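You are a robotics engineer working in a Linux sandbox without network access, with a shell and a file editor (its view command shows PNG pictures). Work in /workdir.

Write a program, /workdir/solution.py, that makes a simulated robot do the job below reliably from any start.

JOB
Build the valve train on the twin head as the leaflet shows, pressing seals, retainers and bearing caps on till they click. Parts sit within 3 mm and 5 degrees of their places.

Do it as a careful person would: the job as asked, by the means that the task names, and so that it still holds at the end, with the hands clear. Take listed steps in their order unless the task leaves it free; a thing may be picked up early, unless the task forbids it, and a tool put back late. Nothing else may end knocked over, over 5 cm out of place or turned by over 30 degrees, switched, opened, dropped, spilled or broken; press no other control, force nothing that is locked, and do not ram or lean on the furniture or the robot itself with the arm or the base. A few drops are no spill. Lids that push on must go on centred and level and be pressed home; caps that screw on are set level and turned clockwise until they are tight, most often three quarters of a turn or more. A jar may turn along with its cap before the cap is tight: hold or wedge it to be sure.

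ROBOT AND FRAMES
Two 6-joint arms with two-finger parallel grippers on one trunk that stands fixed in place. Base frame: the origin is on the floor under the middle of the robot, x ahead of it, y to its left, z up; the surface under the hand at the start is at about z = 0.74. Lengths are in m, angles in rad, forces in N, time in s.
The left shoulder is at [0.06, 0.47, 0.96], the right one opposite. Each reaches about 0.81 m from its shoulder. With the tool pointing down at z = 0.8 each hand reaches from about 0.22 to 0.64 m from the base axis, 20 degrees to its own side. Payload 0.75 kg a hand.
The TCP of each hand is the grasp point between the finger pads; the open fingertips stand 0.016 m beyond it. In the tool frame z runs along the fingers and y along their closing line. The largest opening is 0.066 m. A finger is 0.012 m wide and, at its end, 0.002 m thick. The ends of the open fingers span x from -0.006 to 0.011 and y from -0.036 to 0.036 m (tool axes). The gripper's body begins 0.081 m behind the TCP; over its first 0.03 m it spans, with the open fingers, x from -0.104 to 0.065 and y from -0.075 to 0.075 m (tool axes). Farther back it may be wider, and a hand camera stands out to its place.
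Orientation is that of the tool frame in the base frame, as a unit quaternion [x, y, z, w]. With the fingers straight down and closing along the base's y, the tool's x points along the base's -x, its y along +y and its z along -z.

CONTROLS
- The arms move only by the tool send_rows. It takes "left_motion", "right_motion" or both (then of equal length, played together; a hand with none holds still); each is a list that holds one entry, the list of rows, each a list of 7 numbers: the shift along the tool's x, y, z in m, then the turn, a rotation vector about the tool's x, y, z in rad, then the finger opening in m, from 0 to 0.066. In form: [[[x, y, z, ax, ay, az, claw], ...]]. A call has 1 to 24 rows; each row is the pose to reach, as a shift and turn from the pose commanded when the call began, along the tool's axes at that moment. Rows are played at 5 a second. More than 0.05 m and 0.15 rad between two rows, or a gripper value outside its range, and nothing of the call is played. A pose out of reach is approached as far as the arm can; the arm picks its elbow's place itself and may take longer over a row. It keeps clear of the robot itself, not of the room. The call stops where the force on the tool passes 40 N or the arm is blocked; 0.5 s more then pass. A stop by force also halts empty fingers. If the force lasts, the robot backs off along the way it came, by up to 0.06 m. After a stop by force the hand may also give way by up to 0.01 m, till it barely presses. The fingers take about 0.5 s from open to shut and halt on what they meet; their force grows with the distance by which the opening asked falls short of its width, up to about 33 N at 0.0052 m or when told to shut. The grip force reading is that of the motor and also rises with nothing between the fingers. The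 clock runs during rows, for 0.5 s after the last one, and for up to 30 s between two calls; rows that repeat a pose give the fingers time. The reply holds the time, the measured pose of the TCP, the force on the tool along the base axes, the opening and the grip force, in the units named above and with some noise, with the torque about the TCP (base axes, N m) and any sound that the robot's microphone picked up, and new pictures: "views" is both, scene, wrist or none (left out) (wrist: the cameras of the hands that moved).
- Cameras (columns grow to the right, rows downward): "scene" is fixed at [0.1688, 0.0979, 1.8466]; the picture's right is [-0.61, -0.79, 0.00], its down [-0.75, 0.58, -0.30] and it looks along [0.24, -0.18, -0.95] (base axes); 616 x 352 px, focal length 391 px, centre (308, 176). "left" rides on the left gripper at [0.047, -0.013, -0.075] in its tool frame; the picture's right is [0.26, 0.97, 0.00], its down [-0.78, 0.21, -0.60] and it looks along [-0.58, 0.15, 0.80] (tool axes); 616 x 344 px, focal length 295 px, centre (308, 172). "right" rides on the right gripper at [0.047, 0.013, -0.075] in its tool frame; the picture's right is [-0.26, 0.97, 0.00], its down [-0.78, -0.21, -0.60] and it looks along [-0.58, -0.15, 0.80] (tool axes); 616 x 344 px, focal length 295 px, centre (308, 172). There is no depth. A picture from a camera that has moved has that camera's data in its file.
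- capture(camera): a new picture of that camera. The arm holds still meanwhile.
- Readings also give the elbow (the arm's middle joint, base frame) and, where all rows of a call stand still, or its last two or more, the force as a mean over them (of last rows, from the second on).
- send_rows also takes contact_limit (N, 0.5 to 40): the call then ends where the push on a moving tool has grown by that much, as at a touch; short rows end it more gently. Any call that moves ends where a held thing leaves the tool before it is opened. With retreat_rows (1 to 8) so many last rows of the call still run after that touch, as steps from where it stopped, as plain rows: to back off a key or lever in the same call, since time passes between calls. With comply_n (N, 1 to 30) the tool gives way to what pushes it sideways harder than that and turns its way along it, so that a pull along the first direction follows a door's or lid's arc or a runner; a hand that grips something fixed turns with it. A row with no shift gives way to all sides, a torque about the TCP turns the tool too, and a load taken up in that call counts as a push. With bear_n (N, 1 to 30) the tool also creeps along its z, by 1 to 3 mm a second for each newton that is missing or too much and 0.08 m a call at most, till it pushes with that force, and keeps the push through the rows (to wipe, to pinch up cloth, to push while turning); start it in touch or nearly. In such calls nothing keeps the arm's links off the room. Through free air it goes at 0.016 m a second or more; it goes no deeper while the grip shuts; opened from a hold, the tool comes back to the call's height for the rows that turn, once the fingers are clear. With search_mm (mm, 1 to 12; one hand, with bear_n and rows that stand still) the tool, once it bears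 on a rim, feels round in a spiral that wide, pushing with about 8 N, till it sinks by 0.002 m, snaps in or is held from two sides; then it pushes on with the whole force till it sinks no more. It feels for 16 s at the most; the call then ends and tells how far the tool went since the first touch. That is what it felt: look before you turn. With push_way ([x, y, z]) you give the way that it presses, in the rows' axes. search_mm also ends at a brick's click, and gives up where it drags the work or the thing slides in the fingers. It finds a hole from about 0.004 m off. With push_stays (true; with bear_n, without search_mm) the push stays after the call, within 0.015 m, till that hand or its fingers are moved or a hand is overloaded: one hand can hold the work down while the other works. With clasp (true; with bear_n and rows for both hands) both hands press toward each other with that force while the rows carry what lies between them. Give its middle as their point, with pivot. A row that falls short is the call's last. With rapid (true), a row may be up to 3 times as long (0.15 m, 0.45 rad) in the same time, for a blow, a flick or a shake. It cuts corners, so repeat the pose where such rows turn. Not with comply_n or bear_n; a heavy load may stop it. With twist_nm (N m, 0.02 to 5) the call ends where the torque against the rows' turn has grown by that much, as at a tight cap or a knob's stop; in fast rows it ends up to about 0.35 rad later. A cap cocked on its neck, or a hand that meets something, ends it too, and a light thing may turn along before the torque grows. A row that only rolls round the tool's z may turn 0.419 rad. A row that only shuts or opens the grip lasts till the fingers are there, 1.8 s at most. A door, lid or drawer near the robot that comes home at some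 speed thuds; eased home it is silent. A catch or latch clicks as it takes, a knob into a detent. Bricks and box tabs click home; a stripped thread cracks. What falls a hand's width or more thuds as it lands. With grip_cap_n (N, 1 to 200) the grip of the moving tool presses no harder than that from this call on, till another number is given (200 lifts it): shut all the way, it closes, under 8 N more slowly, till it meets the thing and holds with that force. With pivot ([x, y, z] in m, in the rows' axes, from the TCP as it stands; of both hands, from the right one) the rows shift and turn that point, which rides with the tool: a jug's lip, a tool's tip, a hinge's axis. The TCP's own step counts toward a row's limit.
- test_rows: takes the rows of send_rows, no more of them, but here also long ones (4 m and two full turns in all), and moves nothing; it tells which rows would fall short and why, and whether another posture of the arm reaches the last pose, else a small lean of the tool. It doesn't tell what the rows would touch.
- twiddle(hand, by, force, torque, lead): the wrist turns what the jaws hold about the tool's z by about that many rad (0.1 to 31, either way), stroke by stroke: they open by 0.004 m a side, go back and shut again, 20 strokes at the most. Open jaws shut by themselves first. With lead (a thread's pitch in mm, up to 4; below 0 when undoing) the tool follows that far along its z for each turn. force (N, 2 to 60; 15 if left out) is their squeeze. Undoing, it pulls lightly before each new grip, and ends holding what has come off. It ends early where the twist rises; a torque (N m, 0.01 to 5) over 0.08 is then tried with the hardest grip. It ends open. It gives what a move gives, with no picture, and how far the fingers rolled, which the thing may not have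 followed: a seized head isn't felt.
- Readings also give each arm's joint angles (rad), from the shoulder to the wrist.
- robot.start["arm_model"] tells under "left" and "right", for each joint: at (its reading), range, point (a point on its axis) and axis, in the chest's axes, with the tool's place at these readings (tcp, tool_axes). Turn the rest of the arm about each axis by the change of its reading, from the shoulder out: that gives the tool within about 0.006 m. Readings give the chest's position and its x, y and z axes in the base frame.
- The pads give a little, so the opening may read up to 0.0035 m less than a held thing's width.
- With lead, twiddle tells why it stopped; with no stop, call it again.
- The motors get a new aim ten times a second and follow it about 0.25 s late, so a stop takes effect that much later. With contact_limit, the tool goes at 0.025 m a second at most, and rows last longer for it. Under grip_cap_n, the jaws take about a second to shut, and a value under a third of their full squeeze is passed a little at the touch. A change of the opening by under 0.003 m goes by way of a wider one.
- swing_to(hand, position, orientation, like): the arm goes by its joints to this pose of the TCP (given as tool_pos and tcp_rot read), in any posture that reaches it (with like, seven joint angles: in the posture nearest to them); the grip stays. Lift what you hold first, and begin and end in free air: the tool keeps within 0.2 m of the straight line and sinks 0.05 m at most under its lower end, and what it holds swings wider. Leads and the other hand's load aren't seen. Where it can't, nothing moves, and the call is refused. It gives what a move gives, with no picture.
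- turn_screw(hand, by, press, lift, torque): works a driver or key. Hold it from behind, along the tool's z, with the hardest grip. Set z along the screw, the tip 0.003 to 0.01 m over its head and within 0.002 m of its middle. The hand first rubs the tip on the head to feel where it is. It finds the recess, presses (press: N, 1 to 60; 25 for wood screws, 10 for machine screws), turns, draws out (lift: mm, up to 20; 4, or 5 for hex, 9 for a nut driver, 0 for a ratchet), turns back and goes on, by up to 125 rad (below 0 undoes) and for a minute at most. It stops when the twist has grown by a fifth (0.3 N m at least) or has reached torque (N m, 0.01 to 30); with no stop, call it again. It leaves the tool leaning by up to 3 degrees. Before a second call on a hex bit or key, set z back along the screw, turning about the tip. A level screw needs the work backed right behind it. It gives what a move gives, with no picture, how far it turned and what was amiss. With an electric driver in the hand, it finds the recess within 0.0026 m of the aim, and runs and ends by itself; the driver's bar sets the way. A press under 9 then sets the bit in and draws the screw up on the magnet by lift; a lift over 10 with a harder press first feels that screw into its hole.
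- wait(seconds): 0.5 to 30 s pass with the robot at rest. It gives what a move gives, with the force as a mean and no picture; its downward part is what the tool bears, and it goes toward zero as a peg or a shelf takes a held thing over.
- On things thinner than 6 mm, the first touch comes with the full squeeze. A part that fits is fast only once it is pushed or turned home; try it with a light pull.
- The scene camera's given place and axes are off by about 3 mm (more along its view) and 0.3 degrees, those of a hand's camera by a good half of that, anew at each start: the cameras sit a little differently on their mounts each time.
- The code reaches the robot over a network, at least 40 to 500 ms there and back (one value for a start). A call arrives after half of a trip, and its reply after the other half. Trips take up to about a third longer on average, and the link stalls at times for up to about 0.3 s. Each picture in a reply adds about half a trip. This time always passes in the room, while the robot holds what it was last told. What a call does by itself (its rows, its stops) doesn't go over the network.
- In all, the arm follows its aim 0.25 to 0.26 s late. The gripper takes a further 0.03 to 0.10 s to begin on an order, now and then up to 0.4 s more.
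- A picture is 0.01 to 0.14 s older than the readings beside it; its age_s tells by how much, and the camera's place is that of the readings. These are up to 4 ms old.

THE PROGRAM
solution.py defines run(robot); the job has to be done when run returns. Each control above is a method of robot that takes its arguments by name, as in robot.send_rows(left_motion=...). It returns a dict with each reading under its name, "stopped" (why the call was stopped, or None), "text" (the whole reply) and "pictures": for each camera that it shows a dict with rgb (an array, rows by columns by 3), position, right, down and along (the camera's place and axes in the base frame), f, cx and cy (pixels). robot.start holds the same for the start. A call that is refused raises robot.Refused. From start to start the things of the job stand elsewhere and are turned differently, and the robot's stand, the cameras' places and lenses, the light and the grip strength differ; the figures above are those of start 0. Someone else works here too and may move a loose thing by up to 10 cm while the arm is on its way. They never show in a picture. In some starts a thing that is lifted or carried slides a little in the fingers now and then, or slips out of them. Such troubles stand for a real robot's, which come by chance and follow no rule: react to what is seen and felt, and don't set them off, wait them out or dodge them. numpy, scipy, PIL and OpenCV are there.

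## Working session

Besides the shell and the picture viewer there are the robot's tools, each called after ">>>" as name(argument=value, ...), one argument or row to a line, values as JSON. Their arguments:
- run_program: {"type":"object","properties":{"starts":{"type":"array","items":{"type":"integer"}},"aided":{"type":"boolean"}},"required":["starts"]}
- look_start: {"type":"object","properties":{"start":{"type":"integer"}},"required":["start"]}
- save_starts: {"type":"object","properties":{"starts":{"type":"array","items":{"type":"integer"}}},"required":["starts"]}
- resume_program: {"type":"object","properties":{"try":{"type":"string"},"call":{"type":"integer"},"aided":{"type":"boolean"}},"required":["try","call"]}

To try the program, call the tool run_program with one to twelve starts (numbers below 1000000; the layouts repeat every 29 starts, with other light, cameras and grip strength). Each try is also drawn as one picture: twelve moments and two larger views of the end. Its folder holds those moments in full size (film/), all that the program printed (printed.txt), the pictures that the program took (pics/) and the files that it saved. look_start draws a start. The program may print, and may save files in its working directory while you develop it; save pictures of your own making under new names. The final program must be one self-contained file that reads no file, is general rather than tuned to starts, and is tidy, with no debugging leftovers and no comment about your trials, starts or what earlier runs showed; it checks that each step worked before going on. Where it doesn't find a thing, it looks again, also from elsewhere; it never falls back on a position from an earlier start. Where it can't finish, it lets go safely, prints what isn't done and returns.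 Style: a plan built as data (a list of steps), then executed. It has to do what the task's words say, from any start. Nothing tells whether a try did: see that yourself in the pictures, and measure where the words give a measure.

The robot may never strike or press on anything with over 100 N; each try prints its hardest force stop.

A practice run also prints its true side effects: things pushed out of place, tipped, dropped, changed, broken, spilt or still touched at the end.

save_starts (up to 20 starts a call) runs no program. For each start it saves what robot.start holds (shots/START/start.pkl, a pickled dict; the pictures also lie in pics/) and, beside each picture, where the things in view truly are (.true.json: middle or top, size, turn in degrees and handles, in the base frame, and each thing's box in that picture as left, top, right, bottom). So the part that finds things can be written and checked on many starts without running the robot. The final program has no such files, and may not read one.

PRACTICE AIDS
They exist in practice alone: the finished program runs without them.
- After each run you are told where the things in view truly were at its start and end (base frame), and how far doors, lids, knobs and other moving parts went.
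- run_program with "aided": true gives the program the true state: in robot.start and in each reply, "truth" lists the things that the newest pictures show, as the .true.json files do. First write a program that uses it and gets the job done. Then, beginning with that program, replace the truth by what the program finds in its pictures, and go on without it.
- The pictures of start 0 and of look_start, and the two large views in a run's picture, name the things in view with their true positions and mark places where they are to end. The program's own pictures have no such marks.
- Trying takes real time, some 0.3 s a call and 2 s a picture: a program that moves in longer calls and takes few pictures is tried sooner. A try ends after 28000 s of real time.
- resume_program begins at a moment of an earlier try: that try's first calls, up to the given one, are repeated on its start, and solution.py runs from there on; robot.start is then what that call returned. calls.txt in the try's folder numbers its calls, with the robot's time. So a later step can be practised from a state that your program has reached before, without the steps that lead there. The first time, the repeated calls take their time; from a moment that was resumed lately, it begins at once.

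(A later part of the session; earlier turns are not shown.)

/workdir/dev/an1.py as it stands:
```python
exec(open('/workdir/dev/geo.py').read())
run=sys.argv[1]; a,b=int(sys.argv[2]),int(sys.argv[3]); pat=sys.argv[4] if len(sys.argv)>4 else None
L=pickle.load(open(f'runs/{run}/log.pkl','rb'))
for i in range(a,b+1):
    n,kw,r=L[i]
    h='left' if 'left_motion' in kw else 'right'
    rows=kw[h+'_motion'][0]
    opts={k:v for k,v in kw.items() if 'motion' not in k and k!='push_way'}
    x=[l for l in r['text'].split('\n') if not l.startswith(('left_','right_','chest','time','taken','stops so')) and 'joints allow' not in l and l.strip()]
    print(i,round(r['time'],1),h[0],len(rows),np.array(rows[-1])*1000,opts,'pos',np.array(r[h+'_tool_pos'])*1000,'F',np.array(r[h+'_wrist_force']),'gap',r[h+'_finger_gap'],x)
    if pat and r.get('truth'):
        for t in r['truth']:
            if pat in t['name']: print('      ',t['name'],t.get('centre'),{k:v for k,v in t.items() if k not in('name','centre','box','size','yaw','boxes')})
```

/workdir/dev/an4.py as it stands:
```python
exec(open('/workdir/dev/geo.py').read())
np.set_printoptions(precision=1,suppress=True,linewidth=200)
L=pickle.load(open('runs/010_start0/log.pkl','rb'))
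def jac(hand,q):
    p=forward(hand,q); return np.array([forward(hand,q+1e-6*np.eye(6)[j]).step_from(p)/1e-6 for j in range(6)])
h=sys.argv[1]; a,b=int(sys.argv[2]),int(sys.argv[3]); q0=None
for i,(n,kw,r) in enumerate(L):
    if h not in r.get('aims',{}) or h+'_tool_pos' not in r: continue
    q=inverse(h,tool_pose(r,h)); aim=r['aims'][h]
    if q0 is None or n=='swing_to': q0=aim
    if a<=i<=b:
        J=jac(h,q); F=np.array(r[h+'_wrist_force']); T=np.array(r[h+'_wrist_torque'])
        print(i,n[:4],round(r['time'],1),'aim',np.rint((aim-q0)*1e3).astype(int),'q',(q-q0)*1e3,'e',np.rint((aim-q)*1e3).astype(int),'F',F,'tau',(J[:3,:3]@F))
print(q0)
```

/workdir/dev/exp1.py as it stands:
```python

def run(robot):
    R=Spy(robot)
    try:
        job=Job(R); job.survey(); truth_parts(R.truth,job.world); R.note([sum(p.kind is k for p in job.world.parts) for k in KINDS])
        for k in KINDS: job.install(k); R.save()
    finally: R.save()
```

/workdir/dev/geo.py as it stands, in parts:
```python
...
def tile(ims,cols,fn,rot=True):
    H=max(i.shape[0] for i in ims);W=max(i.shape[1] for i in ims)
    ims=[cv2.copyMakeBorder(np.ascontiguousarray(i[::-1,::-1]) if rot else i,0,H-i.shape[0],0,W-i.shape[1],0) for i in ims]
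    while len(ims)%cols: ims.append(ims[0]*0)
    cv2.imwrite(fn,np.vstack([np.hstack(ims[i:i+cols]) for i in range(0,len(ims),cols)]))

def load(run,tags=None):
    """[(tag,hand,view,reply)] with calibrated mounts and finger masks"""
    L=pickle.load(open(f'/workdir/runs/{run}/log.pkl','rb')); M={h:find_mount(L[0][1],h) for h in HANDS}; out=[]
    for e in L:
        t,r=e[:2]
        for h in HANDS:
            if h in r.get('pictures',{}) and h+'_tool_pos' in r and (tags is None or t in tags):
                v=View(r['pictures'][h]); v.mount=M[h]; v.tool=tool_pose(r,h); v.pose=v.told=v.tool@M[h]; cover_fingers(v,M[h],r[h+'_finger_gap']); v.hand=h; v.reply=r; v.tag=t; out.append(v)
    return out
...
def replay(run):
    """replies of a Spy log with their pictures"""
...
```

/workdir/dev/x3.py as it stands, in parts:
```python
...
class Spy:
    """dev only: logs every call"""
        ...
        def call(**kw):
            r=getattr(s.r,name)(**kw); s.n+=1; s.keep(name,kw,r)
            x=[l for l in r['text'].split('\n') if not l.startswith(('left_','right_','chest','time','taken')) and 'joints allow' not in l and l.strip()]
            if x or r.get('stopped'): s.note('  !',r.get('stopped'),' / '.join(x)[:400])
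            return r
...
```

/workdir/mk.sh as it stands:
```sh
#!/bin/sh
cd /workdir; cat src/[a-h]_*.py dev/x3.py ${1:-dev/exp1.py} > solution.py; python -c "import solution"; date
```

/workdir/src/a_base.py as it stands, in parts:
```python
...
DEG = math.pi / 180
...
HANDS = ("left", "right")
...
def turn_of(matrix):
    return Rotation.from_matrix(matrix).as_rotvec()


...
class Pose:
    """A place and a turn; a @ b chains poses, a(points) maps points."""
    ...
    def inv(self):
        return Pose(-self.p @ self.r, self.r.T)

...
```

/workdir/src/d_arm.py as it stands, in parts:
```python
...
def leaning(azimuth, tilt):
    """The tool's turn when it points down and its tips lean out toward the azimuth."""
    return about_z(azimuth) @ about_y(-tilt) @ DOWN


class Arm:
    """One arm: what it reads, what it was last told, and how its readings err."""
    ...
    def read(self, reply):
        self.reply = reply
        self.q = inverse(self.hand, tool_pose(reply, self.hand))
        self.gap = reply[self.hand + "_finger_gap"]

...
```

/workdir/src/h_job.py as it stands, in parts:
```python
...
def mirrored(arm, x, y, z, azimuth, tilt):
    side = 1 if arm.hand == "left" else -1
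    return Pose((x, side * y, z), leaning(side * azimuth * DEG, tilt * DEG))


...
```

```bash
cd /workdir; python dev/an4.py left 116 222 | cut -c1-125; python dev/an4.py right 160 222 | cut -c1-125
```

```text
116 send 96.4 aim [0 0 0 0 0 0] q [-0.5 17.   2.5 -2.5 -1.2  2.6] e [  1 -17  -2   3   1  -3] F [-1.1  0.6  0.1] tau [-0.1  0
117 send 97.2 aim [ 2 16  7 -8 18  3] q [-0.9 24.6  2.3 -8.3 19.1  5.8] e [ 3 -8  4  0 -1 -3] F [-1.4  0.7  0.3] tau [-0.2 -0
118 wait 98.3 aim [ 2 16  7 -8 18  3] q [-0.4 25.2  3.  -9.  19.7  6.5] e [ 2 -9  4  1 -2 -4] F [-3.2  1.2  2. ] tau [-0.6 -0
119 send 99.5 aim [0 0 0 0 0 0] q [-0.6 25.   5.  -0.7  1.6  0.1] e [  1 -25  -5   1  -2   0] F [ 4.  -2.8 -0.2] tau [ 0.2 -0
120 send 100.4 aim [-3 12  7  2  1  3] q [-0.5 25.4 11.4 -2.2 -1.5  5.1] e [ -3 -14  -4   4   2  -2] F [ 3.3 -2.7  1.5] tau [
121 wait 101.5 aim [-3 12  7  2  1  3] q [-0.3 25.3 11.9 -2.2 -1.9  5.3] e [ -3 -14  -5   4   2  -2] F [ 0.  -0.5  0.6] tau [
122 send 102.6 aim [0 0 0 0 0 0] q [-0.1 25.5  9.5 -2.8  2.3  1.2] e [  0 -25  -9   3  -2  -1] F [-0.2 -0.1 -2.4] tau [-0.1  
123 send 103.4 aim [ -4  -3 -10   4   1  -2] q [-2.3 25.  -6.3 -1.1  8.4 -1.5] e [ -2 -28  -3   5  -8   0] F [-2.3  2.2 -3.3]
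124 wait 104.5 aim [ -4  -3 -10   4   1  -2] q [-2.8 25.3 -8.2 -1.1 10.  -2. ] e [ -2 -29  -1   5  -9   0] F [-1.3  1.  -2.1]
125 send 105.7 aim [0 0 0 0 0 0] q [-1.7 26.3 -5.4 -1.9  8.1 -0.7] e [  2 -26   5   2  -8   1] F [ 5.1 -4.1  0.3] tau [ 0.  -
126 send 106.5 aim [-5 -5  0 -2 26  6] q [-2.9 25.2 -1.6 -2.2 24.3  2. ] e [ -2 -30   2   1   2   4] F [ 4.4 -3.3 -1.3] tau [
127 wait 107.7 aim [-5 -5  0 -2 26  6] q [-3.4 24.5 -0.7 -2.3 24.1  4. ] e [ -1 -30   1   1   2   2] F [ 4.4 -2.  -1.6] tau [
128 send 108.9 aim [0 0 0 0 0 0] q [-3.7 23.6  1.7 -1.3  8.2  0.9] e [  4 -24  -2   1  -8  -1] F [ 3.4 -2.5  0.6] tau [ 0.1 -
129 send 109.7 aim [-16 -38  -3  -3   4   1] q [-16.3  -2.8  -0.1  -1.3   8.5  -4.7] e [  0 -35  -3  -1  -4   6] F [ 6.2 -5.8
130 wait 110.7 aim [-16 -38  -3  -3   4   1] q [-16.8  -4.3   1.9  -0.7   6.1  -2.8] e [  1 -33  -5  -2  -2   4] F [ 7.4 -5.6
131 send 112.1 aim [0 0 0 0 0 0] q [-1.3  8.   7.2  0.9 -0.   1.4] e [ 1 -8 -7 -1  0 -1] F [-5.1  4.1 -0.1] tau [-0.   0.4  1
132 send 112.9 aim [ 13 -22  -8  12  13   4] q [12.4  8.6  5.8  6.9  7.1  4.5] e [  0 -31 -13   5   6  -1] F [-0.5  0.9 -3.1]
133 wait 114.0 aim [ 13 -22  -8  12  13   4] q [12.5  9.3  2.6  6.8  9.6  4.6] e [  0 -31 -10   5   3  -1] F [-0.9  0.  -4.2]
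134 send 115.2 aim [0 0 0 0 0 0] q [ 3.   8.3  4.1 -0.   4.6  3.5] e [-3 -8 -4  0 -5 -3] F [-3.4  2.1  0. ] tau [-0.3  0.2  1
135 send 116.0 aim [ -3 -33   3   1 -25  -4] q [ -1.4   6.4   3.5   0.1 -16.2  -1. ] e [ -2 -39   0   1  -8  -3] F [ 5.1 -4.5
136 wait 117.0 aim [ -3 -33   3   1 -25  -4] q [ -1.5   6.4   2.    0.2 -14.8  -2.9] e [ -2 -39   1   0 -10  -1] F [ 3.1 -1.1
137 send 118.2 aim [0 0 0 0 0 0] q [-1.3  6.4  2.5  0.6 -4.5 -3. ] e [ 1 -6 -2 -1  4  3] F [ 0.2 -0.1  0.2] tau [ 0.  -0.1 -0
138 send 119.3 aim [  0 -19  -2   1   1  -3] q [-1.9  6.2  2.8  0.5  1.7 -3.5] e [  1 -25  -5   0  -1   0] F [ 5.4 -3.3 -0.3]
139 wait 120.4 aim [  0 -19  -2   1   1  -3] q [-1.9  5.7  3.6  0.5  1.4 -3.5] e [  1 -25  -6   0  -1   0] F [ 6.  -4.8 -0.6]
140 send 121.6 aim [0 0 0 0 0 0] q [-1.4  7.8  3.8  0.5 -1.  -3. ] e [ 1 -8 -4 -1  1  3] F [-3.7  2.7  1.1] tau [-0.1 -0.3  0
141 send 122.5 aim [ 4 18  6 -5 15 -3] q [-1.3 23.4  7.2  2.  12.4 -5.9] e [ 5 -6 -1 -7  2  3] F [0.2 0.1 2.5] tau [ 0.1 -1.3
142 wait 123.5 aim [ 4 18  6 -5 15 -3] q [-0.5 23.5 12.9  1.8 13.  -7. ] e [ 4 -6 -6 -7  2  4] F [ 1.  -1.8  1.3] tau [-0.4 -
143 send 124.7 aim [0 0 0 0 0 0] q [-0.2 23.5  3.8  1.3 11.3 -4.6] e [  0 -24  -4  -1 -11   5] F [-2.1  2.6 -0.9] tau [0.3 0.
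144 send 125.6 aim [  5 -21  18   0 -25  -2] q [  0.1  14.5  18.1   1.8 -19.3  -4.4] e [  5 -36   0  -2  -6   3] F [ 8.  -6.3
145 wait 126.7 aim [  5 -21  18   0 -25  -2] q [  1.2  13.1  20.4  -0.3 -20.9  -2.6] e [  4 -35  -2   0  -4   1] F [ 6.1 -5.3
146 send 127.9 aim [0 0 0 0 0 0] q [ 1.1 13.2 10.9 -0.5 -5.2 -0.2] e [ -1 -13 -11   1   5   0] F [-4.6  4.1 -1.4] tau [0.1 1.
147 send 128.7 aim [  0   5 -20  -7   4  -3] q [ 0.8 13.2 -8.9 -6.3  6.4 -1.4] e [  0  -8 -11   0  -2  -1] F [-6.1  5.4 -1.4]
148 wait 129.7 aim [  0   5 -20  -7   4  -3] q [  0.7  14.4 -12.   -6.2   8.3  -1.5] e [ 0 -9 -8  0 -4 -1] F [-6.1  4.8 -1.4]
149 send 131.0 aim [0 0 0 0 0 0] q [ 0.9 14.9 -6.5 -0.3  4.2 -3. ] e [ -1 -15   7   0  -4   3] F [ 2.4 -0.5  1.2] tau [ 0.6 -
150 send 131.8 aim [  1  15 -33   2  24  -2] q [  0.5  17.2 -12.9   0.9  17.2  -3.8] e [  1  -2 -20   1   7   2] F [-6.5  5.4
151 wait 132.9 aim [  1  15 -33   2  24  -2] q [  0.4  17.6 -13.9   0.9  17.8  -3.8] e [  1  -2 -19   1   7   2] F [-6.6  4.9
152 send 134.1 aim [0 0 0 0 0 0] q [ 0.6 17.7 -5.8  0.2 11.5 -3.4] e [ -1 -18   6   0 -11   3] F [ 3.3 -2.9  2.6] tau [-0.1 -
153 send 134.9 aim [-5 15  5  5 -7 -9] q [-1.2 20.5  8.7  1.6 -3.3 -5.7] e [-4 -5 -4  4 -4 -3] F [ 0.1 -0.8  2.7] tau [-0.3 -
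154 wait 135.9 aim [-5 15  5  5 -7 -9] q [-1.3 20.7 10.1  1.6 -4.8 -5.8] e [-4 -6 -5  4 -2 -3] F [ 1.5 -0.6  2.5] tau [ 0.2 -
155 send 137.1 aim [0 0 0 0 0 0] q [-1.  21.5  8.6  0.9 -2.3 -5.3] e [  1 -21  -9  -1   2   5] F [ 2.  -1.5  0. ] tau [ 0.1 -
156 send 137.9 aim [ -1  -9  16   1 -33  -7] q [ -0.6  21.3  19.7  -0.2 -28.4  -4.5] e [  0 -30  -4   1  -4  -3] F [ 6.3 -4.9
157 wait 139.0 aim [ -1  -9  16   1 -33  -7] q [ -1.   19.7  22.2   0.6 -31.2  -5.2] e [  0 -29  -7   1  -1  -2] F [ 5.6 -4. 
158 send 140.2 aim [0 0 0 0 0 0] q [-1.1 20.1 15.4  0.2 -5.9 -5.2] e [  1 -20 -15   0   6   5] F [-1.5  2.5 -3.3] tau [0.5 1.
159 swin 141.3 aim [0 0 0 0 0 0] q [-1.7  8.2 11.3 -2.3 12.7  1.6] e [  2  -8 -11   2 -13  -2] F [-6.4  5.2  0.2] tau [-0.4  
160 swin 143.0 aim [0 0 0 0 0 0] q [-1.1  8.  12.1 -3.3  7.3  3.5] e [  1  -8 -12   3  -7  -4] F [-5.1  4.6  1.2] tau [-0.2 -
161 wait 144.6 aim [0 0 0 0 0 0] q [-2.   9.5  9.   0.2  9.9 -1.8] e [  2  -9  -9   0 -10   2] F [-4.3  4.6  0.7] tau [ 0.2 -
162 wait 147.2 aim [0 0 0 0 0 0] q [-1.4  9.6  9.6 -1.7  6.3  0.5] e [  1 -10 -10   2  -6  -1] F [-4.9  4.2  1. ] tau [-0.3 -
163 send 148.0 aim [0 5 0 0 0 0] q [-1.5 11.3  8.5 -2.2  1.3  0.6] e [ 2 -6 -8  2 -1 -1] F [-2.1  1.   1.6] tau [-0.4 -0.8 -0
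164 send 148.8 aim [ 0 10  0  0  0  0] q [-2.  17.9 10.  -0.6  0.3  1.3] e [  2  -8 -10   1   0  -1] F [-6.6  5.1  0.2] tau [
165 send 149.5 aim [ 0 15  0  0  0  0] q [-2.  18.9  8.2 -0.5  1.1  1.3] e [ 2 -4 -8  1 -1 -1] F [0.  0.2 2. ] tau [ 0.1 -1.2
166 send 150.3 aim [ 0 20  0  0  0  0] q [-0.9 23.8 10.1 -2.8 -1.6  2.8] e [  1  -4 -10   3   2  -3] F [-1.2  2.1  1.3] tau [
167 send 151.1 aim [ 0 25  0  0  0  0] q [-1.  28.7  9.6 -2.3 -1.7  2.4] e [  1  -4 -10   2   2  -2] F [-1.6  1.7  1.8] tau [
168 send 151.9 aim [ 0 30  0  0  0  0] q [-1.4 33.2 10.1 -1.4 -2.   0.8] e [  1  -3 -10   1   2  -1] F [-1.4  2.2  1.8] tau [
169 send 152.7 aim [ 0 35  0  0  0  0] q [-1.5 41.9  9.5 -0.9 -1.2  2.3] e [  1  -7 -10   1   1  -2] F [-4.6  4.7  0.5] tau [
170 send 153.5 aim [ 0 40  0  0  0  0] q [-1.2 47.5 11.8 -1.3 -2.6  2. ] e [  1  -8 -12   1   3  -2] F [-4.3  5.1 -0.2] tau [
171 send 154.3 aim [ 0 35  0  0  0  0] q [-0.8 49.   6.8 -1.4  1.   2.5] e [  1 -14  -7   1  -1  -2] F [ 1.5 -0.9  1.1] tau [
172 send 155.0 aim [ 0 30  0  0  0  0] q [-0.7 48.3  8.3 -1.5  0.2  2.7] e [  1 -18  -8   1   0  -3] F [-3.7  3.6 -1.4] tau [
173 send 155.9 aim [ 0 25  0  0  0  0] q [-0.7 48.4  7.6  0.9  1.5  1.5] e [  1 -23  -8  -1  -1  -1] F [ 2.  -1.3 -0.4] tau [
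174 send 156.7 aim [ 0 20  0  0  0  0] q [-0.6 48.5  7.   0.8  1.9  1.6] e [  1 -29  -7  -1  -2  -2] F [-0.7 -0.1 -2.3] tau [
175 send 157.5 aim [ 0 15  0  0  0  0] q [-0.9 48.9  5.2 -1.4  2.7  2.5] e [  1 -34  -5   1  -3  -2] F [ 6.9 -6.  -1.1] tau [
176 send 158.3 aim [ 0 10  0  0  0  0] q [-0.7 48.3  5.8 -1.9  2.8  4.7] e [  1 -38  -6   2  -3  -5] F [ 1.7 -2.1 -3.8] tau [
177 send 159.1 aim [0 5 0 0 0 0] q [-0.3 44.   6.1 -6.1  3.3  7.9] e [  0 -39  -6   6  -3  -8] F [ 4.7 -4.7 -2.2] tau [-0.   
178 send 159.8 aim [0 0 0 0 0 0] q [-0.2 43.   5.6 -6.2  4.7  8.1] e [  0 -43  -6   6  -5  -8] F [ 2.6 -2.7 -4.7] tau [-0.1  
179 send 160.8 aim [ 0 -5  0  0  0  0] q [-0.4 32.2  3.  -1.9  1.6  0.1] e [  0 -37  -3   2  -2   0] F [ 6.8 -6.9 -1. ] tau [
180 send 161.6 aim [  0 -10   0   0   0   0] q [-0.7 31.8  2.7 -0.3  4.9 -1. ] e [  1 -42  -3   0  -5   1] F [ 3.6 -3.6 -2.9]
181 send 162.4 aim [  0 -15   0   0   0   0] q [-0.3 22.3  4.8 -1.6  3.1  0.8] e [  0 -37  -5   2  -3  -1] F [ 8.2 -8.2 -0.7]
182 send 163.2 aim [  0 -20   0   0   0   0] q [ 0.3 18.6  7.6 -5.2  5.2  3.1] e [  0 -39  -8   5  -5  -3] F [ 4.  -3.2 -2.9]
183 send 164.0 aim [  0 -25   0   0   0   0] q [-1.1  9.2  7.3  1.   3.5 -0.5] e [  1 -34  -7  -1  -4   1] F [ 8.7 -7.4 -1.3]
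184 send 164.9 aim [  0 -30   0   0   0   0] q [-0.1  5.6  8.4 -5.1 -0.1  4.3] e [  0 -36  -8   5   0  -4] F [ 7.4 -7.9 -1.4]
185 send 165.7 aim [  0 -25   0   0   0   0] q [-0.4  4.9 10.4 -3.8 -5.3  6. ] e [  0 -30 -10   4   5  -6] F [ 4.3 -3.9 -2.4]
186 send 166.5 aim [  0 -20   0   0   0   0] q [-0.   4.4 10.9 -2.5 -2.7  5.8] e [  0 -24 -11   3   3  -6] F [ 4.2 -2.8  0.7]
187 send 167.3 aim [  0 -15   0   0   0   0] q [ 0.2  3.8  8.8  3.1  3.5 -4. ] e [  0 -19  -9  -3  -3   4] F [-3.6  3.7 -0.9]
188 send 168.1 aim [  0 -10   0   0   0   0] q [-0.2  4.5  7.5  4.8  2.1 -7.1] e [  0 -15  -7  -5  -2   7] F [ 0.8 -0.6  1.7]
189 send 168.9 aim [ 0 -5  0  0  0  0] q [-0.1  3.6  9.6  5.2 -0.7 -5.3] e [  0  -9 -10  -5   1   5] F [-4.9  4.1 -0.7] tau [
190 send 169.7 aim [0 0 0 0 0 0] q [-0.1  3.7  9.7  5.2 -0.9 -5.3] e [  0  -4 -10  -5   1   5] F [-1.2  1.8  2.2] tau [ 0.3 -
191 send 170.5 aim [0 0 4 0 0 0] q [-0.8  9.1  6.   7.5  4.3 -7.1] e [ 1 -9 -2 -7 -4  7] F [-4.   3.2  0.9] tau [-0.3 -0.3  1
192 send 171.3 aim [0 0 8 0 0 0] q [-0.8  8.5 12.8  6.5 -0.1 -6.6] e [ 1 -8 -5 -6  0  7] F [ 2.2 -1.   1.9] tau [ 0.5 -1.2 -1
193 send 172.1 aim [ 0  0 12  0  0  0] q [-0.7  9.  13.   5.7  1.4 -6.9] e [ 1 -9 -1 -6 -1  7] F [-1.7  1.2  1. ] tau [-0.2 -
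194 send 172.9 aim [ 0  0 16  0  0  0] q [-0.5 10.3 19.1  6.1  2.9 -5. ] e [  0 -10  -3  -6  -3   5] F [ 1.9 -1.4  2.6] tau [
195 send 173.7 aim [ 0  0 20  0  0  0] q [-0.6 10.5 25.   5.9  3.4 -5.8] e [  1 -10  -5  -6  -3   6] F [-2.9  2.8  0.6] tau [
196 send 174.4 aim [ 0  0 24  0  0  0] q [-0.6 10.2 26.2  5.9  2.5 -5.8] e [  1 -10  -2  -6  -2   6] F [-0.4  0.3  0.6] tau [
197 send 175.3 aim [ 0  0 28  0  0  0] q [-0.8  9.3 37.2  6.6 -3.  -7.1] e [ 1 -9 -9 -7  3  7] F [ 2.3 -1.7  2.2] tau [ 0.2 -
198 send 176.1 aim [ 0  0 32  0  0  0] q [-1.1  8.9 41.9  0.5 -5.3 -6.3] e [  1  -9 -10  -1   5   6] F [ 1.4 -1.9  1.6] tau [
199 send 176.9 aim [ 0  0 28  0  0  0] q [-0.8  9.6 40.7 -0.6 -2.9 -5.4] e [  1 -10 -13   1   3   5] F [-2.3  2.1  0.4] tau [
200 send 177.8 aim [ 0  0 24  0  0  0] q [-1.1  8.4 41.9  1.5 -1.9 -4.9] e [  1  -8 -18  -2   2   5] F [-4.4  4.1 -0.3] tau [
201 send 178.6 aim [ 0  0 20  0  0  0] q [-0.5 10.3 31.7  0.7  2.  -3.9] e [  0 -10 -12  -1  -2   4] F [-5.2  5.6 -2.1] tau [
202 send 179.3 aim [ 0  0 16  0  0  0] q [-0.9  8.4 28.2  4.6 -0.3 -5.4] e [  1  -8 -12  -5   0   5] F [-5.5  6.   0.2] tau [
203 send 180.1 aim [ 0  0 12  0  0  0] q [-0.6 10.7 21.3  3.5  6.1 -4.6] e [  1 -11  -9  -3  -6   5] F [-6.6  5.9 -0.8] tau [
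204 send 180.9 aim [0 0 8 0 0 0] q [-0.8 10.2 18.8  4.5  7.3 -5.3] e [  1 -10 -11  -5  -7   5] F [-4.2  6.  -0.7] tau [0.8 0.
205 send 181.7 aim [0 0 4 0 0 0] q [-0.4  9.5 14.7 -2.   7.7 -1. ] e [  0  -9 -11   2  -8   1] F [-5.3  5.  -0.2] tau [-0.1  
206 send 182.5 aim [0 0 0 0 0 0] q [-1.1 11.1  4.3  4.  10.2 -2.7] e [  1 -11  -4  -4 -10   3] F [-2.9  2.8  0.3] tau [-0.  0
207 send 183.3 aim [ 0  0 -4  0  0  0] q [-0.  11.4  3.5 -4.1 10.1  0.3] e [  0 -11  -7   4 -10   0] F [-5.   4.4 -0.1] tau [
208 send 184.1 aim [ 0  0 -8  0  0  0] q [-0.2 10.9  3.8 -2.4  6.3  0.2] e [  0 -11 -12   2  -6   0] F [-5.8  5.8 -0.2] tau [
209 send 184.8 aim [  0   0 -12   0   0   0] q [-0.6 11.2  1.   3.1  4.  -2.9] e [  1 -11 -13  -3  -4   3] F [-2.5  3.2  0.7]
210 send 185.6 aim [  0   0 -16   0   0   0] q [-0.9 12.9 -8.6  3.5  5.4 -2.7] e [  1 -13  -7  -4  -5   3] F [-5.7  4.9 -1.3]
211 send 186.4 aim [  0   0 -20   0   0   0] q [-1.2 11.3 -6.   0.4  0.9 -3.3] e [  1 -11 -14   0  -1   3] F [-4.4  4.5 -0.9]
212 send 187.2 aim [  0   0 -24   0   0   0] q [ -0.3  10.9 -12.1  -4.6   4.    2.6] e [  0 -11 -12   5  -4  -3] F [-5.5  4.6
213 send 188.0 aim [  0   0 -20   0   0   0] q [ -0.7  12.  -15.4  -2.    6.9   0.9] e [  1 -12  -5   2  -7  -1] F [-1.2  2.1
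214 send 188.8 aim [  0   0 -16   0   0   0] q [ -0.9  12.2 -14.9  -0.1   2.6  -0.2] e [  1 -12  -1   0  -3   0] F [-2.4  2.9
215 send 189.5 aim [  0   0 -12   0   0   0] q [-1.  11.4 -6.5  0.4 -0.6 -0.5] e [  1 -11  -5   0   1   0] F [ 2.5 -1.8  2.2]
216 send 190.5 aim [ 0  0 -8  0  0  0] q [-0.2 13.3 -6.2 -2.1  7.3  0.8] e [  0 -13  -2   2  -7  -1] F [-4.2  4.8  0. ] tau [
217 send 191.3 aim [ 0  0 -4  0  0  0] q [-0.4 13.4 -2.  -1.   1.2  0. ] e [  0 -13  -2   1  -1   0] F [ 2.9 -1.2  1.9] tau [
218 send 192.1 aim [0 0 0 0 0 0] q [-0.6 12.7  0.6 -0.7  4.2  0.8] e [  1 -13  -1   1  -4  -1] F [-2.   1.2  0.4] tau [-0.3 -
219 send 192.9 aim [1 0 0 0 0 0] q [-0.3 13.4 -0.5 -1.8  6.4  1.6] e [  2 -13   0   2  -6  -2] F [-2.4  1.6  0.5] tau [-0.3 -
220 send 193.7 aim [3 0 0 0 0 0] q [ 1.2 13.3  0.4 -1.2  8.2  2.9] e [  2 -13   0   1  -8  -3] F [-3.3  3.3  0.2] tau [0.  0.
221 send 194.4 aim [4 0 0 0 0 0] q [ 3.  14.6 -1.9 -2.1  9.2  5.1] e [  1 -15   2   2  -9  -5] F [-3.1  2.5  1.9] tau [-0.2 -
222 send 195.2 aim [6 0 0 0 0 0] q [ 3.6 13.   1.1  2.   6.7 -0.8] e [  2 -13  -1  -2  -7   1] F [-1.6  2.9  0.1] tau [0.6 0.
[-0.8  0.6  1.3 -0.   0.9  0. ]
160 swin 143.0 aim [0 0 0 0 0 0] q [ 2.5 25.5 -4.8 -0.6  9.   6.9] e [ -3 -25   5   1  -9  -7] F [ 4.5  4.8 -2.2] tau [ 0.3  
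161 wait 144.6 aim [0 0 0 0 0 0] q [ 2.6 24.6 -2.6 -0.6  7.7  7. ] e [ -3 -25   3   1  -8  -7] F [ 4.1  3.7 -1.5] tau [ 0.1 -
162 wait 147.2 aim [0 0 0 0 0 0] q [ 2.2 25.1 -2.4 -0.5  7.   6.5] e [ -2 -25   2   1  -7  -7] F [ 4.8  3.6 -2. ] tau [-0.1  
163 send 148.0 aim [0 5 0 0 0 0] q [ 1.6 24.8 -0.1 -2.3  1.2  7.1] e [ -2 -20   0   2  -1  -7] F [ 4.   2.8 -2.3] tau [-0.1  
164 send 148.8 aim [ 0 10  0  0  0  0] q [-0.3 24.   0.2  3.2  0.3 -0.3] e [  0 -14   0  -3   0   0] F [2.1 1.5 0.3] tau [-0.
165 send 149.5 aim [ 0 15  0  0  0  0] q [-0.7 23.9  0.8  3.2 -0.1 -0.8] e [ 1 -9 -1 -3  0  1] F [-0.4 -0.1  1.2] tau [ 0.1 -
166 send 150.3 aim [ 0 20  0  0  0  0] q [-0.6 23.4  2.4  3.2 -1.3 -0.7] e [ 1 -3 -2 -3  1  1] F [1.4 0.8 2.7] tau [-0.1 -1.1
167 send 151.1 aim [ 0 25  0  0  0  0] q [-1.  29.3  2.6  4.3  0.9 -1.8] e [ 1 -4 -3 -4 -1  2] F [-0.9  0.   2.3] tau [ 0.2 -
168 send 151.9 aim [ 0 30  0  0  0  0] q [-0.8 29.4  4.9  3.4 -3.3 -1. ] e [ 1  1 -5 -3  3  1] F [ 0.2 -0.3  1.8] tau [-0.1 -
169 send 152.7 aim [ 0 35  0  0  0  0] q [-0.1 36.3  4.3  2.6  1.   0.2] e [ 0 -1 -4 -3 -1  0] F [-1.   0.   1.5] tau [ 0.2 -
170 send 153.5 aim [ 0 40  0  0  0  0] q [-1.4 43.2  3.7  5.5  0.5 -3.1] e [ 1 -3 -4 -5  0  3] F [-0.7 -1.6  1.7] tau [-0.3 -
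171 send 154.3 aim [ 0 35  0  0  0  0] q [-1.4 43.1  5.  -2.5  1.1  4.3] e [ 1 -8 -5  3 -1 -4] F [0.3 1.  2.2] tau [ 0.2 -0.9
172 send 155.0 aim [ 0 30  0  0  0  0] q [-1.1 42.7  6.1  0.1 -0.2  2.8] e [  1 -13  -6   0   0  -3] F [ 1.7  1.9 -0.7] tau [
173 send 155.9 aim [ 0 25  0  0  0  0] q [-1.2 43.1  5.5  1.9  3.9  3.4] e [  1 -18  -5  -2  -4  -3] F [ 2.1  1.6 -1. ] tau [
174 send 156.7 aim [ 0 20  0  0  0  0] q [ 0.  41.8  5.3 -0.8 -0.3  2.7] e [  0 -22  -5   1   0  -3] F [ 4.3  2.  -2.5] tau [
175 send 157.5 aim [ 0 15  0  0  0  0] q [ 0.8 38.   7.  -1.9 -0.2  6. ] e [ -1 -23  -7   2   0  -6] F [ 2.6  2.9 -3.5] tau [
176 send 158.3 aim [ 0 10  0  0  0  0] q [ 1.5 31.9  4.3 -4.7  3.   8.6] e [ -1 -22  -4   5  -3  -9] F [ 4.4  4.2 -2.5] tau [
177 send 159.1 aim [0 5 0 0 0 0] q [ 1.3 29.7  4.8 -1.1  5.9  6. ] e [ -1 -25  -5   1  -6  -6] F [ 1.9  1.6 -4.2] tau [ 0.   
178 send 159.8 aim [0 0 0 0 0 0] q [ 1.1 24.5  6.6 -1.2  3.   5.9] e [ -1 -24  -7   1  -3  -6] F [ 3.6  2.6 -1.7] tau [-0.1  
179 send 160.8 aim [ 0 -5  0  0  0  0] q [ 3.  19.1  5.  -4.1  4.3  9.8] e [ -3 -24  -5   4  -4 -10] F [ 2.5  1.1 -4.6] tau [
180 send 161.6 aim [  0 -10   0   0   0   0] q [ 2.7 11.7  6.4 -4.3  4.   9.6] e [ -3 -22  -6   4  -4 -10] F [ 2.4  1.3 -2.7]
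181 send 162.4 aim [  0 -15   0   0   0   0] q [ 2.6  8.   5.5 -3.5  4.2  8.9] e [ -3 -23  -6   3  -4  -9] F [ 3.   1.3 -3. ]
182 send 163.2 aim [  0 -20   0   0   0   0] q [ 3.3  1.2  6.2 -4.6  2.  10.4] e [ -3 -21  -6   5  -2 -10] F [ 4.   3.8 -3. ]
183 send 164.0 aim [  0 -25   0   0   0   0] q [ 2.6 -4.6  5.7 -3.7  3.9  8.5] e [ -3 -20  -6   4  -4  -8] F [ 4.9  3.2 -1.4]
184 send 164.9 aim [  0 -30   0   0   0   0] q [ 2.8 -7.2  6.6 -4.7  3.7  9.3] e [ -3 -23  -7   5  -4  -9] F [ 2.3  1.3 -3.6]
185 send 165.7 aim [  0 -25   0   0   0   0] q [ 1.6 -6.8  5.6 -1.9  3.7  6.9] e [ -2 -18  -6   2  -4  -7] F [ 2.7  2.  -2.3]
186 send 166.5 aim [  0 -20   0   0   0   0] q [ 1.8 -9.   9.8 -0.3 -7.3  5.3] e [ -2 -11 -10   0   7  -5] F [ 1.8  1.4 -0.6]
187 send 167.3 aim [  0 -15   0   0   0   0] q [ 0.8 -7.3  7.   2.5 -0.5  2.5] e [-1 -8 -7 -3  0 -2] F [ 2.5  2.8 -0.2] tau [
188 send 168.1 aim [  0 -10   0   0   0   0] q [ 0.8 -7.5  7.7  2.5 -1.   2.4] e [-1 -3 -8 -3  1 -2] F [-1.  -0.2  1.5] tau [
189 send 168.9 aim [ 0 -5  0  0  0  0] q [-0.2 -3.8  8.6  4.5 -1.8  0.1] e [ 0 -1 -9 -5  2  0] F [-1.4 -1.4  1.1] tau [-0.1 -
190 send 169.7 aim [0 0 0 0 0 0] q [0.3 0.9 7.1 4.5 1.4 1.2] e [ 0 -1 -7 -5 -1 -1] F [-0.6 -0.5  2.2] tau [-0.  -0.7 -0.2]
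191 send 170.5 aim [0 0 4 0 0 0] q [-0.2  0.2 10.2  5.4 -5.4  0.1] e [ 0  0 -6 -5  5  0] F [-0.2  0.6  1.3] tau [ 0.2 -0.5 -0
192 send 171.3 aim [0 0 8 0 0 0] q [-1.3  0.9 12.5  3.9  0.5  0.1] e [ 1 -1 -4 -4  0  0] F [1.  0.3 2.9] tau [-0.1 -1.1 -1.1]
193 send 172.1 aim [ 0  0 12  0  0  0] q [-1.6  3.4 17.6  4.9 -5.2 -0.9] e [ 2 -3 -6 -5  5  1] F [-0.7 -0.3  1.5] tau [ 0.1 -
194 send 172.9 aim [ 0  0 16  0  0  0] q [-2.2  4.2 20.9  5.  -3.  -1.7] e [ 2 -4 -5 -5  3  2] F [1.8 1.1 2.1] tau [-0.1 -0.9
195 send 173.7 aim [ 0  0 20  0  0  0] q [-1.4  4.6 23.6  3.2 -3.6  0.4] e [ 1 -5 -4 -3  4  0] F [1.6 0.8 1.6] tau [-0.1 -0.7
196 send 174.4 aim [ 0  0 24  0  0  0] q [-1.9  4.8 28.4  3.3 -2.3  1.7] e [ 2 -5 -4 -3  2 -2] F [1.6 1.5 1.5] tau [ 0.1 -0.7
197 send 175.3 aim [ 0  0 28  0  0  0] q [-1.6  3.9 33.   4.2 -4.2  1.4] e [ 2 -4 -5 -4  4 -1] F [-0.6 -0.6  1.9] tau [-0.  -
198 send 176.1 aim [ 0  0 32  0  0  0] q [-1.8  5.  34.4  3.4 -2.2  1.7] e [ 2 -5 -2 -3  2 -2] F [0.2 1.2 1.9] tau [ 0.3 -0.7
199 send 176.9 aim [ 0  0 28  0  0  0] q [-1.9  4.9 35.   3.4 -2.7  1.6] e [ 2 -5 -7 -3  3 -2] F [0.7 0.8 1.4] tau [ 0.1 -0.6
200 send 177.8 aim [ 0  0 24  0  0  0] q [-1.8  4.8 35.9  1.8 -0.9  1. ] e [  2  -5 -12  -2   1  -1] F [-0.1 -0.8  1. ] tau [
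201 send 178.6 aim [ 0  0 20  0  0  0] q [-0.9  5.3 34.3 -1.9 -1.1  4.3] e [  1  -5 -14   2   1  -4] F [-2.8 -2.2  0.3] tau [
202 send 179.3 aim [ 0  0 16  0  0  0] q [-0.9  4.8 30.2 -1.9  3.6  4.4] e [  1  -5 -14   2  -4  -4] F [-3.6 -3.1  0.4] tau [
203 send 180.1 aim [ 0  0 12  0  0  0] q [-2.5  6.5 26.9 -0.   2.6  1.5] e [  3  -7 -15   0  -3  -1] F [-1.  -1.2 -0.1] tau [
204 send 180.9 aim [0 0 8 0 0 0] q [-0.8  5.8 23.8 -2.9  0.7  5.2] e [  1  -6 -16   3  -1  -5] F [-4.1 -3.  -1. ] tau [0.1 0.
205 send 181.7 aim [0 0 4 0 0 0] q [-0.1  5.7 21.4 -4.   1.3  8.5] e [  0  -6 -17   4  -1  -8] F [-1.1 -0.7 -0.1] tau [0.1 0.
206 send 182.5 aim [0 0 0 0 0 0] q [-0.2  6.1 16.3 -4.1 -0.3  8.5] e [  0  -6 -16   4   0  -8] F [-3.5 -3.1 -0.9] tau [-0.1  
207 send 183.3 aim [ 0  0 -4  0  0  0] q [ 1.   4.4 14.5  1.5  1.9 -2.3] e [ -1  -4 -19  -1  -2   2] F [-2.8 -1.9 -0.2] tau [
208 send 184.1 aim [ 0  0 -8  0  0  0] q [ 0.6  5.   9.5  2.3  1.9 -3.3] e [ -1  -5 -17  -2  -2   3] F [-2.2 -2.5 -0.4] tau [
209 send 184.8 aim [  0   0 -12   0   0   0] q [ 0.2  5.1  4.6  2.4  0.4 -6.3] e [  0  -5 -17  -2   0   6] F [-3.1 -1.8 -1.2]
210 send 185.6 aim [  0   0 -16   0   0   0] q [ 0.7  4.6  4.5  0.8 -1.   6. ] e [ -1  -5 -20  -1   1  -6] F [-1.4 -1.2 -1.5]
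211 send 186.4 aim [  0   0 -20   0   0   0] q [ 1.9  6.4 -4.7 -1.2  2.7  8.6] e [ -2  -6 -15   1  -3  -9] F [-3.6 -2.7 -0.4]
212 send 187.2 aim [  0   0 -24   0   0   0] q [ 1.9  5.4 -5.1 -2.8  0.3  5.2] e [ -2  -5 -19   3   0  -5] F [-1.7 -1.3 -1. ]
213 send 188.0 aim [  0   0 -20   0   0   0] q [ 2.1  5.6 -6.   0.8  2.2  3. ] e [ -2  -6 -14  -1  -2  -3] F [-1.4 -2.2 -0.4]
214 send 188.8 aim [  0   0 -16   0   0   0] q [ 0.6  5.3 -6.   1.   2.5  1.4] e [ -1  -5 -10  -1  -3  -1] F [-0.8  1.   1.5]
215 send 189.5 aim [  0   0 -12   0   0   0] q [-0.2  5.8 -6.5  2.8 -0.  -0.6] e [ 0 -6 -6 -3  0  1] F [1.4 2.1 0.8] tau [ 0.
216 send 190.5 aim [ 0  0 -8  0  0  0] q [-0.6  5.1 -1.4  3.8 -2.6 -1.6] e [ 1 -5 -7 -4  3  2] F [2.7 1.9 0.7] tau [-0.1 -0.6
217 send 191.3 aim [ 0  0 -4  0  0  0] q [ 0.1  5.5  6.1 -0.8 -7.3  4. ] e [  0  -6 -10   1   7  -4] F [3.2 2.5 0.9] tau [-0.
218 send 192.1 aim [0 0 0 0 0 0] q [ 0.6  4.9  8.9 -1.7 -4.9  5.8] e [-1 -5 -9  2  5 -6] F [2.4 1.8 0.5] tau [-0.  -0.5 -1.3]
219 send 192.9 aim [1 0 0 0 0 0] q [ 1.4  5.2 10.  -0.5 -4.5 -1.3] e [  0  -5 -10   0   5   1] F [-0.3 -0.2  0.4] tau [ 0.  -
220 send 193.7 aim [3 0 0 0 0 0] q [ 1.6  5.  10.3 -0.5 -4.6 -1.1] e [  1  -5 -10   1   5   1] F [-1.4 -0.5 -0.5] tau [0.2 0.
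221 send 194.4 aim [4 0 0 0 0 0] q [ 3.1  5.1 10.2 -0.6 -4.6 -1.4] e [  1  -5 -10   1   5   1] F [-0.2 -0.9 -0.2] tau [-0.2  
222 send 195.2 aim [6 0 0 0 0 0] q [ 2.9  5.8  9.   0.4 -2.2 -2.3] e [ 3 -6 -9  0  2  2] F [-0.2 -0.7 -0.2] tau [-0.1  0.1  0
[ 0.7  0.1  2.1  0.   0.8 -0. ]
```

```bash
cd /workdir; cat > dev/pic.py <<'E'
exec(open('/workdir/dev/geo.py').read())
# pic.py run out cols scale call...
run,out,cols,sc=sys.argv[1],sys.argv[2],int(sys.argv[3]),float(sys.argv[4]); L=replay(run); ims=[]
for c in sys.argv[5:]:
    for h,p in L[int(c)][2]['pictures'].items():
        if h=='scene': continue
        im=cv2.resize(np.ascontiguousarray((255*(p['rgb'][::-1,::-1,::-1]/255)**.8).astype(np.uint8)),None,fx=sc,fy=sc,interpolation=cv2.INTER_CUBIC if sc>1 else cv2.INTER_AREA)
        cv2.putText(im,f'{c} {h}',(4,14),0,.5,(0,255,255),1); ims.append(im)
tile(ims,cols,out,rot=False)
E
python dev/pic.py 009_start0 v/a.png 2 1 114 115 43 50 54 152 && python dev/an1.py 009_start0 113 116 spring | grep -v retainer
```

```text
113 195.1 l 2 [ 0.  0.  0.  0.  0.  0. 66.] {'views': 'wrist'} pos [470.1 -23.6 882.2] F [ 2.7 -2.4 -3.7] gap 0.066 []
       blue valve spring [0.475, 0.013, 0.82] {'tilt': 0, 'foot_top_z': [0.802, 0.838]}
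       blue valve spring [0.475, -0.029, 0.82] {'tilt': 0, 'foot_top_z': [0.802, 0.838]}
       blue valve spring [0.359, 0.2, 0.764] {'tilt': 0, 'foot_top_z': [0.746, 0.782]}
114 200.2 l 21 [  321.33    -8.82   -96.13  -795.34  -103.98 -1485.33    66.  ] {'views': 'wrist'} pos [294.3 253.9 839.2] F [-1.6  2.5  2. ] gap 0.066 []
       blue valve spring [0.475, 0.013, 0.82] {'tilt': 0, 'foot_top_z': [0.802, 0.838]}
       blue valve spring [0.289, 0.273, 0.758] {'tilt': 0, 'foot_top_z': [0.74, 0.776]}
       blue valve spring [0.475, -0.029, 0.82] {'tilt': 0, 'foot_top_z': [0.802, 0.838]}
       blue valve spring [0.359, 0.2, 0.764] {'tilt': 0, 'foot_top_z': [0.746, 0.782]}
115 201.7 l 4 [ 29.82  30.28  63.81 -50.27   5.66  70.35  38.  ] {'views': 'wrist'} pos [290.1 263.4 782.2] F [-4.7 -0.2 34.8] gap 0.038 []
       blue valve spring [0.475, 0.013, 0.82] {'tilt': 0, 'foot_top_z': [0.802, 0.838]}
       blue valve spring [0.29, 0.276, 0.758] {'tilt': 0, 'foot_top_z': [0.74, 0.776]}
       blue valve spring [0.475, -0.029, 0.82] {'tilt': 0, 'foot_top_z': [0.802, 0.838]}
       blue valve spring [0.359, 0.2, 0.764] {'tilt': 0, 'foot_top_z': [0.746, 0.782]}
116 202.7 l 1 [  8.54  15.54   9.82 -90.47 -80.31  -8.8   38.  ] {} pos [290.4 262.4 782. ] F [-0.2 -2.7  4.1] gap 0.0384 ['stopped in row 1 (left hand): the force on the tool passed its limit at 43 N (the readings are from after the stop); the commanded pose is now the measured one']
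       blue valve spring [0.475, 0.013, 0.82] {'tilt': 0, 'foot_top_z': [0.802, 0.838]}
       blue valve spring [0.29, 0.276, 0.758] {'tilt': 0, 'foot_top_z': [0.74, 0.776]}
       blue valve spring [0.475, -0.029, 0.82] {'tilt': 0, 'foot_top_z': [0.802, 0.838]}
       blue valve spring [0.359, 0.2, 0.764] {'tilt': 0, 'foot_top_z': [0.746, 0.782]}
```

View /workdir/v/a.png

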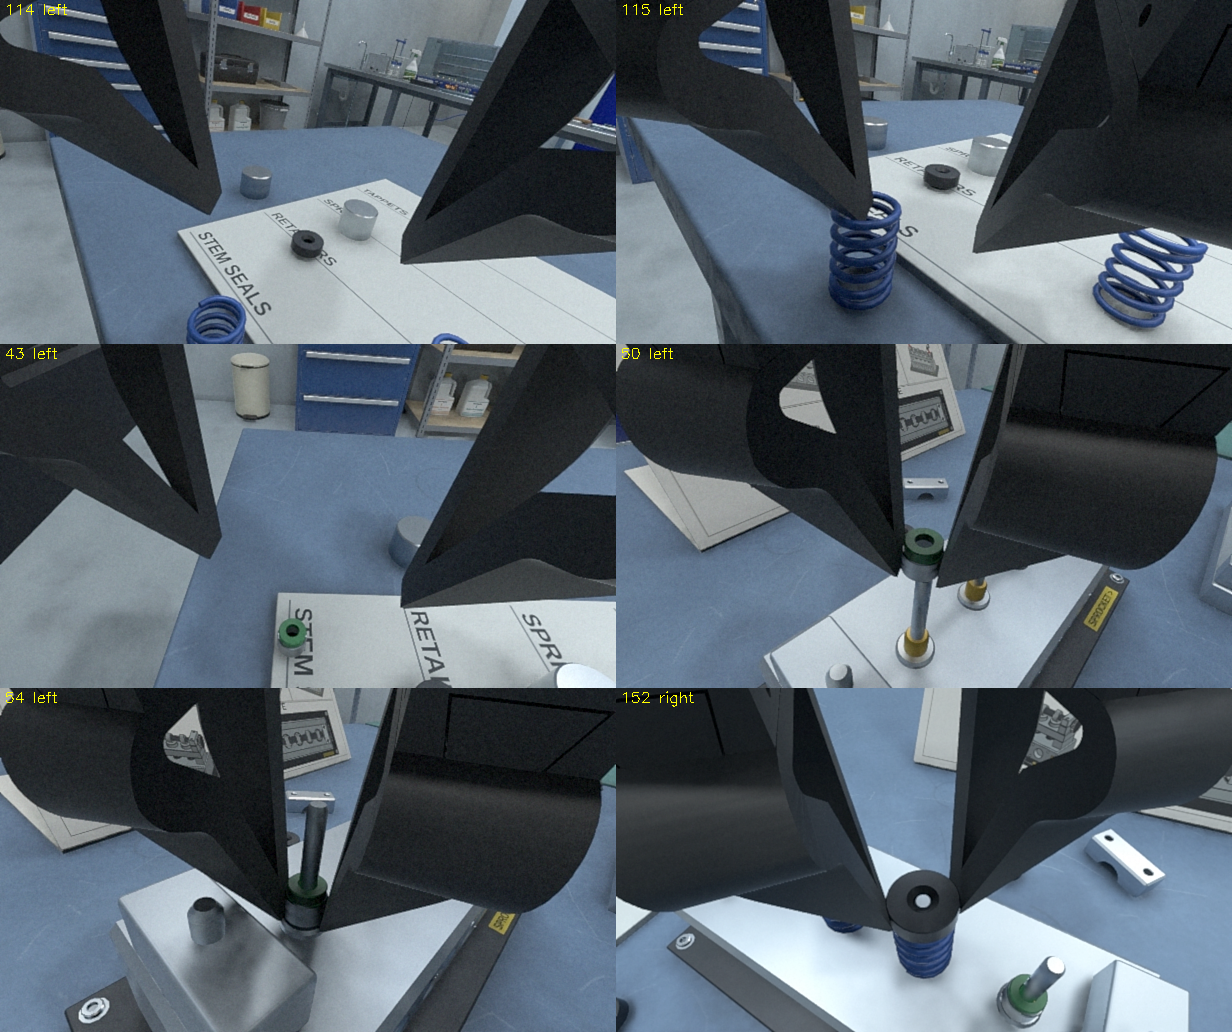

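```bash
cd /workdir
cat > dev/exp3.py <<'E'

def run(robot):
    R=Spy(robot); out=[]
    try:
        arms=[Arm(R,h) for h in HANDS]
        for a,pl in zip(arms,[(0.45,0.6,1.0,10,0),(0.36,0.1,0.9,-50,5)]):
            p=mirrored(a,*pl); R.swing_to(hand=a.hand,position=p.p.tolist(),orientation=Rotation.from_matrix(p.r).as_quat().tolist())
        cmd=p
        for z in (0.755,0.90):
          for y in (-0.3,-0.2,-0.1,0,0.07,0.14,0.21,0.28):
            for tilt in (-35,4,22,43):
                for az in ((-100,-50,0,50,100) if z<.8 else (0,)):
                    xs=np.arange(0.37,0.135,-0.01); poses=[Pose((x,y,z),leaning(math.atan2(y+.47,0.2)+az*DEG,tilt*DEG)) for x in xs]
                    st=[cmd.inv@q for q in poses]
                    try: t=robot.test_rows(right_motion=[[[*s.p.tolist(),*turn_of(s.r).tolist(),0.066] for s in st]])['text']
                    except robot.Refused as e: t='REF '+str(e)
                    out.append((z,y,tilt,az,[(q.p,q.r) for q in poses],t))
    finally: pickle.dump(out,open('probe.pkl','wb'))
E
./mk.sh dev/exp3.py
```

```text
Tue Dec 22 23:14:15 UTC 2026
```

>>> run_program(
  starts=[0],
)

```text
start 0: the program ran to its end; ended at 19 s after 194 calls; force stops 0; side effects: none; picture: runs/011_start0/film.png
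truly, at the start (base frame, m): blue valve spring middle [0.502, 0.292, 0.764], turned 38.0 degrees; bucket tappet middle [0.292, 0.2, 0.752], turned 151.0 degrees; blue valve spring middle [0.289, 0.273, 0.758], turned 108.0 degrees; bucket tappet middle [0.331, 0.024, 0.752], turned -180.0 degrees; blue valve spring middle [0.569, 0.278, 0.764], turned 83.0 degrees; bucket tappet middle [0.4, 0.413, 0.752], turned -102.0 degrees; blue valve spring middle [0.359, 0.2, 0.764], turned -88.0 degrees; bucket tappet middle [0.439, 0.313, 0.758], turned -170.0 degrees; cam housing middle [0.339, -0.334, 0.764], turned -91.0 degrees; camshaft middle [0.445, -0.361, 0.77], turned -102.0 degrees; stem seal middle [0.319, 0.345, 0.752], turned -105.0 degrees; spring retainer middle [0.371, 0.081, 0.745], turned -160.0 degrees; stem seal middle [0.618, 0.248, 0.746], turned 96.0 degrees; spring retainer middle [0.584, -0.082, 0.745], turned 162.0 degrees; spring retainer middle [0.381, 0.313, 0.751], turned -76.0 degrees; spring retainer middle [0.354, -0.028, 0.745], turned 148.0 degrees
truly, at the end (base frame, m): blue valve spring middle [0.502, 0.292, 0.764], turned 38.0 degrees; bucket tappet middle [0.292, 0.2, 0.752], turned 151.0 degrees; blue valve spring middle [0.289, 0.273, 0.758], turned 108.0 degrees; bucket tappet middle [0.331, 0.024, 0.752], turned -180.0 degrees; blue valve spring middle [0.569, 0.278, 0.764], turned 83.0 degrees; bucket tappet middle [0.4, 0.413, 0.752], turned -102.0 degrees; blue valve spring middle [0.359, 0.2, 0.764], turned -88.0 degrees; bucket tappet middle [0.439, 0.313, 0.758], turned -170.0 degrees; cam housing middle [0.339, -0.334, 0.764], turned -91.0 degrees; camshaft middle [0.445, -0.361, 0.77], turned -102.0 degrees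; stem seal middle [0.319, 0.345, 0.752], turned -105.0 degrees; spring retainer middle [0.371, 0.081, 0.745], turned -160.0 degrees; stem seal middle [0.618, 0.248, 0.746], turned 96.0 degrees; spring retainer middle [0.584, -0.082, 0.745], turned 162.0 degrees; stem seal middle [0.285, 0.117, 0.746], turned -103.0 degrees; spring retainer middle [0.381, 0.313, 0.751], turned -76.0 degrees
```

```bash
cd /workdir; python - <<'E'
import pickle,glob
O=pickle.load(open(sorted(glob.glob('runs/*/probe.pkl'))[-1],'rb'))
print(len(O))
for i in (2,67,107,112): print(O[i][:4],O[i][5][:700],'\n')
E
```

```text
192
(0.755, -0.3, -35, 0) right hand would fall short: row 17, 18, 19, 20, 21, 22, 23, 24 (row 17: the arm would meet the robot's body; short by 0.004 m and 0.0 rad; no clear posture reaches the last pose from here) 

(0.755, 0, 4, 0) right hand would fall short: row 13, 14, 15, 16, 17, 18, 19, 20, 21, 22, 23, 24 (row 13: the arm would meet the robot's body; short by 0.005 m and 0.0 rad; no clear posture reaches the last pose from here) 

(0.755, 0.14, 4, 0) right hand would fall short: row 1, 2, 3, 4, 5, 6, 7, 8, 9, 10, 11, 12, 13, 14, 15, 16, 17, 18, 19, 20, 21, 22, 23, 24 (row 1: joint 2 at its end (1 is at the shoulder); short by 0.089 m and 0.122 rad; no clear posture reaches the last pose from here) 

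(0.755, 0.14, 22, 0) right hand would fall short: row 1, 2, 3, 12, 13, 14, 15, 16, 17, 18, 19, 20, 21, 22, 23, 24 (row 1: joint 2 at its end (1 is at the shoulder); short by 0.024 m and 0.035 rad; no clear posture reaches the last pose from here) 
```

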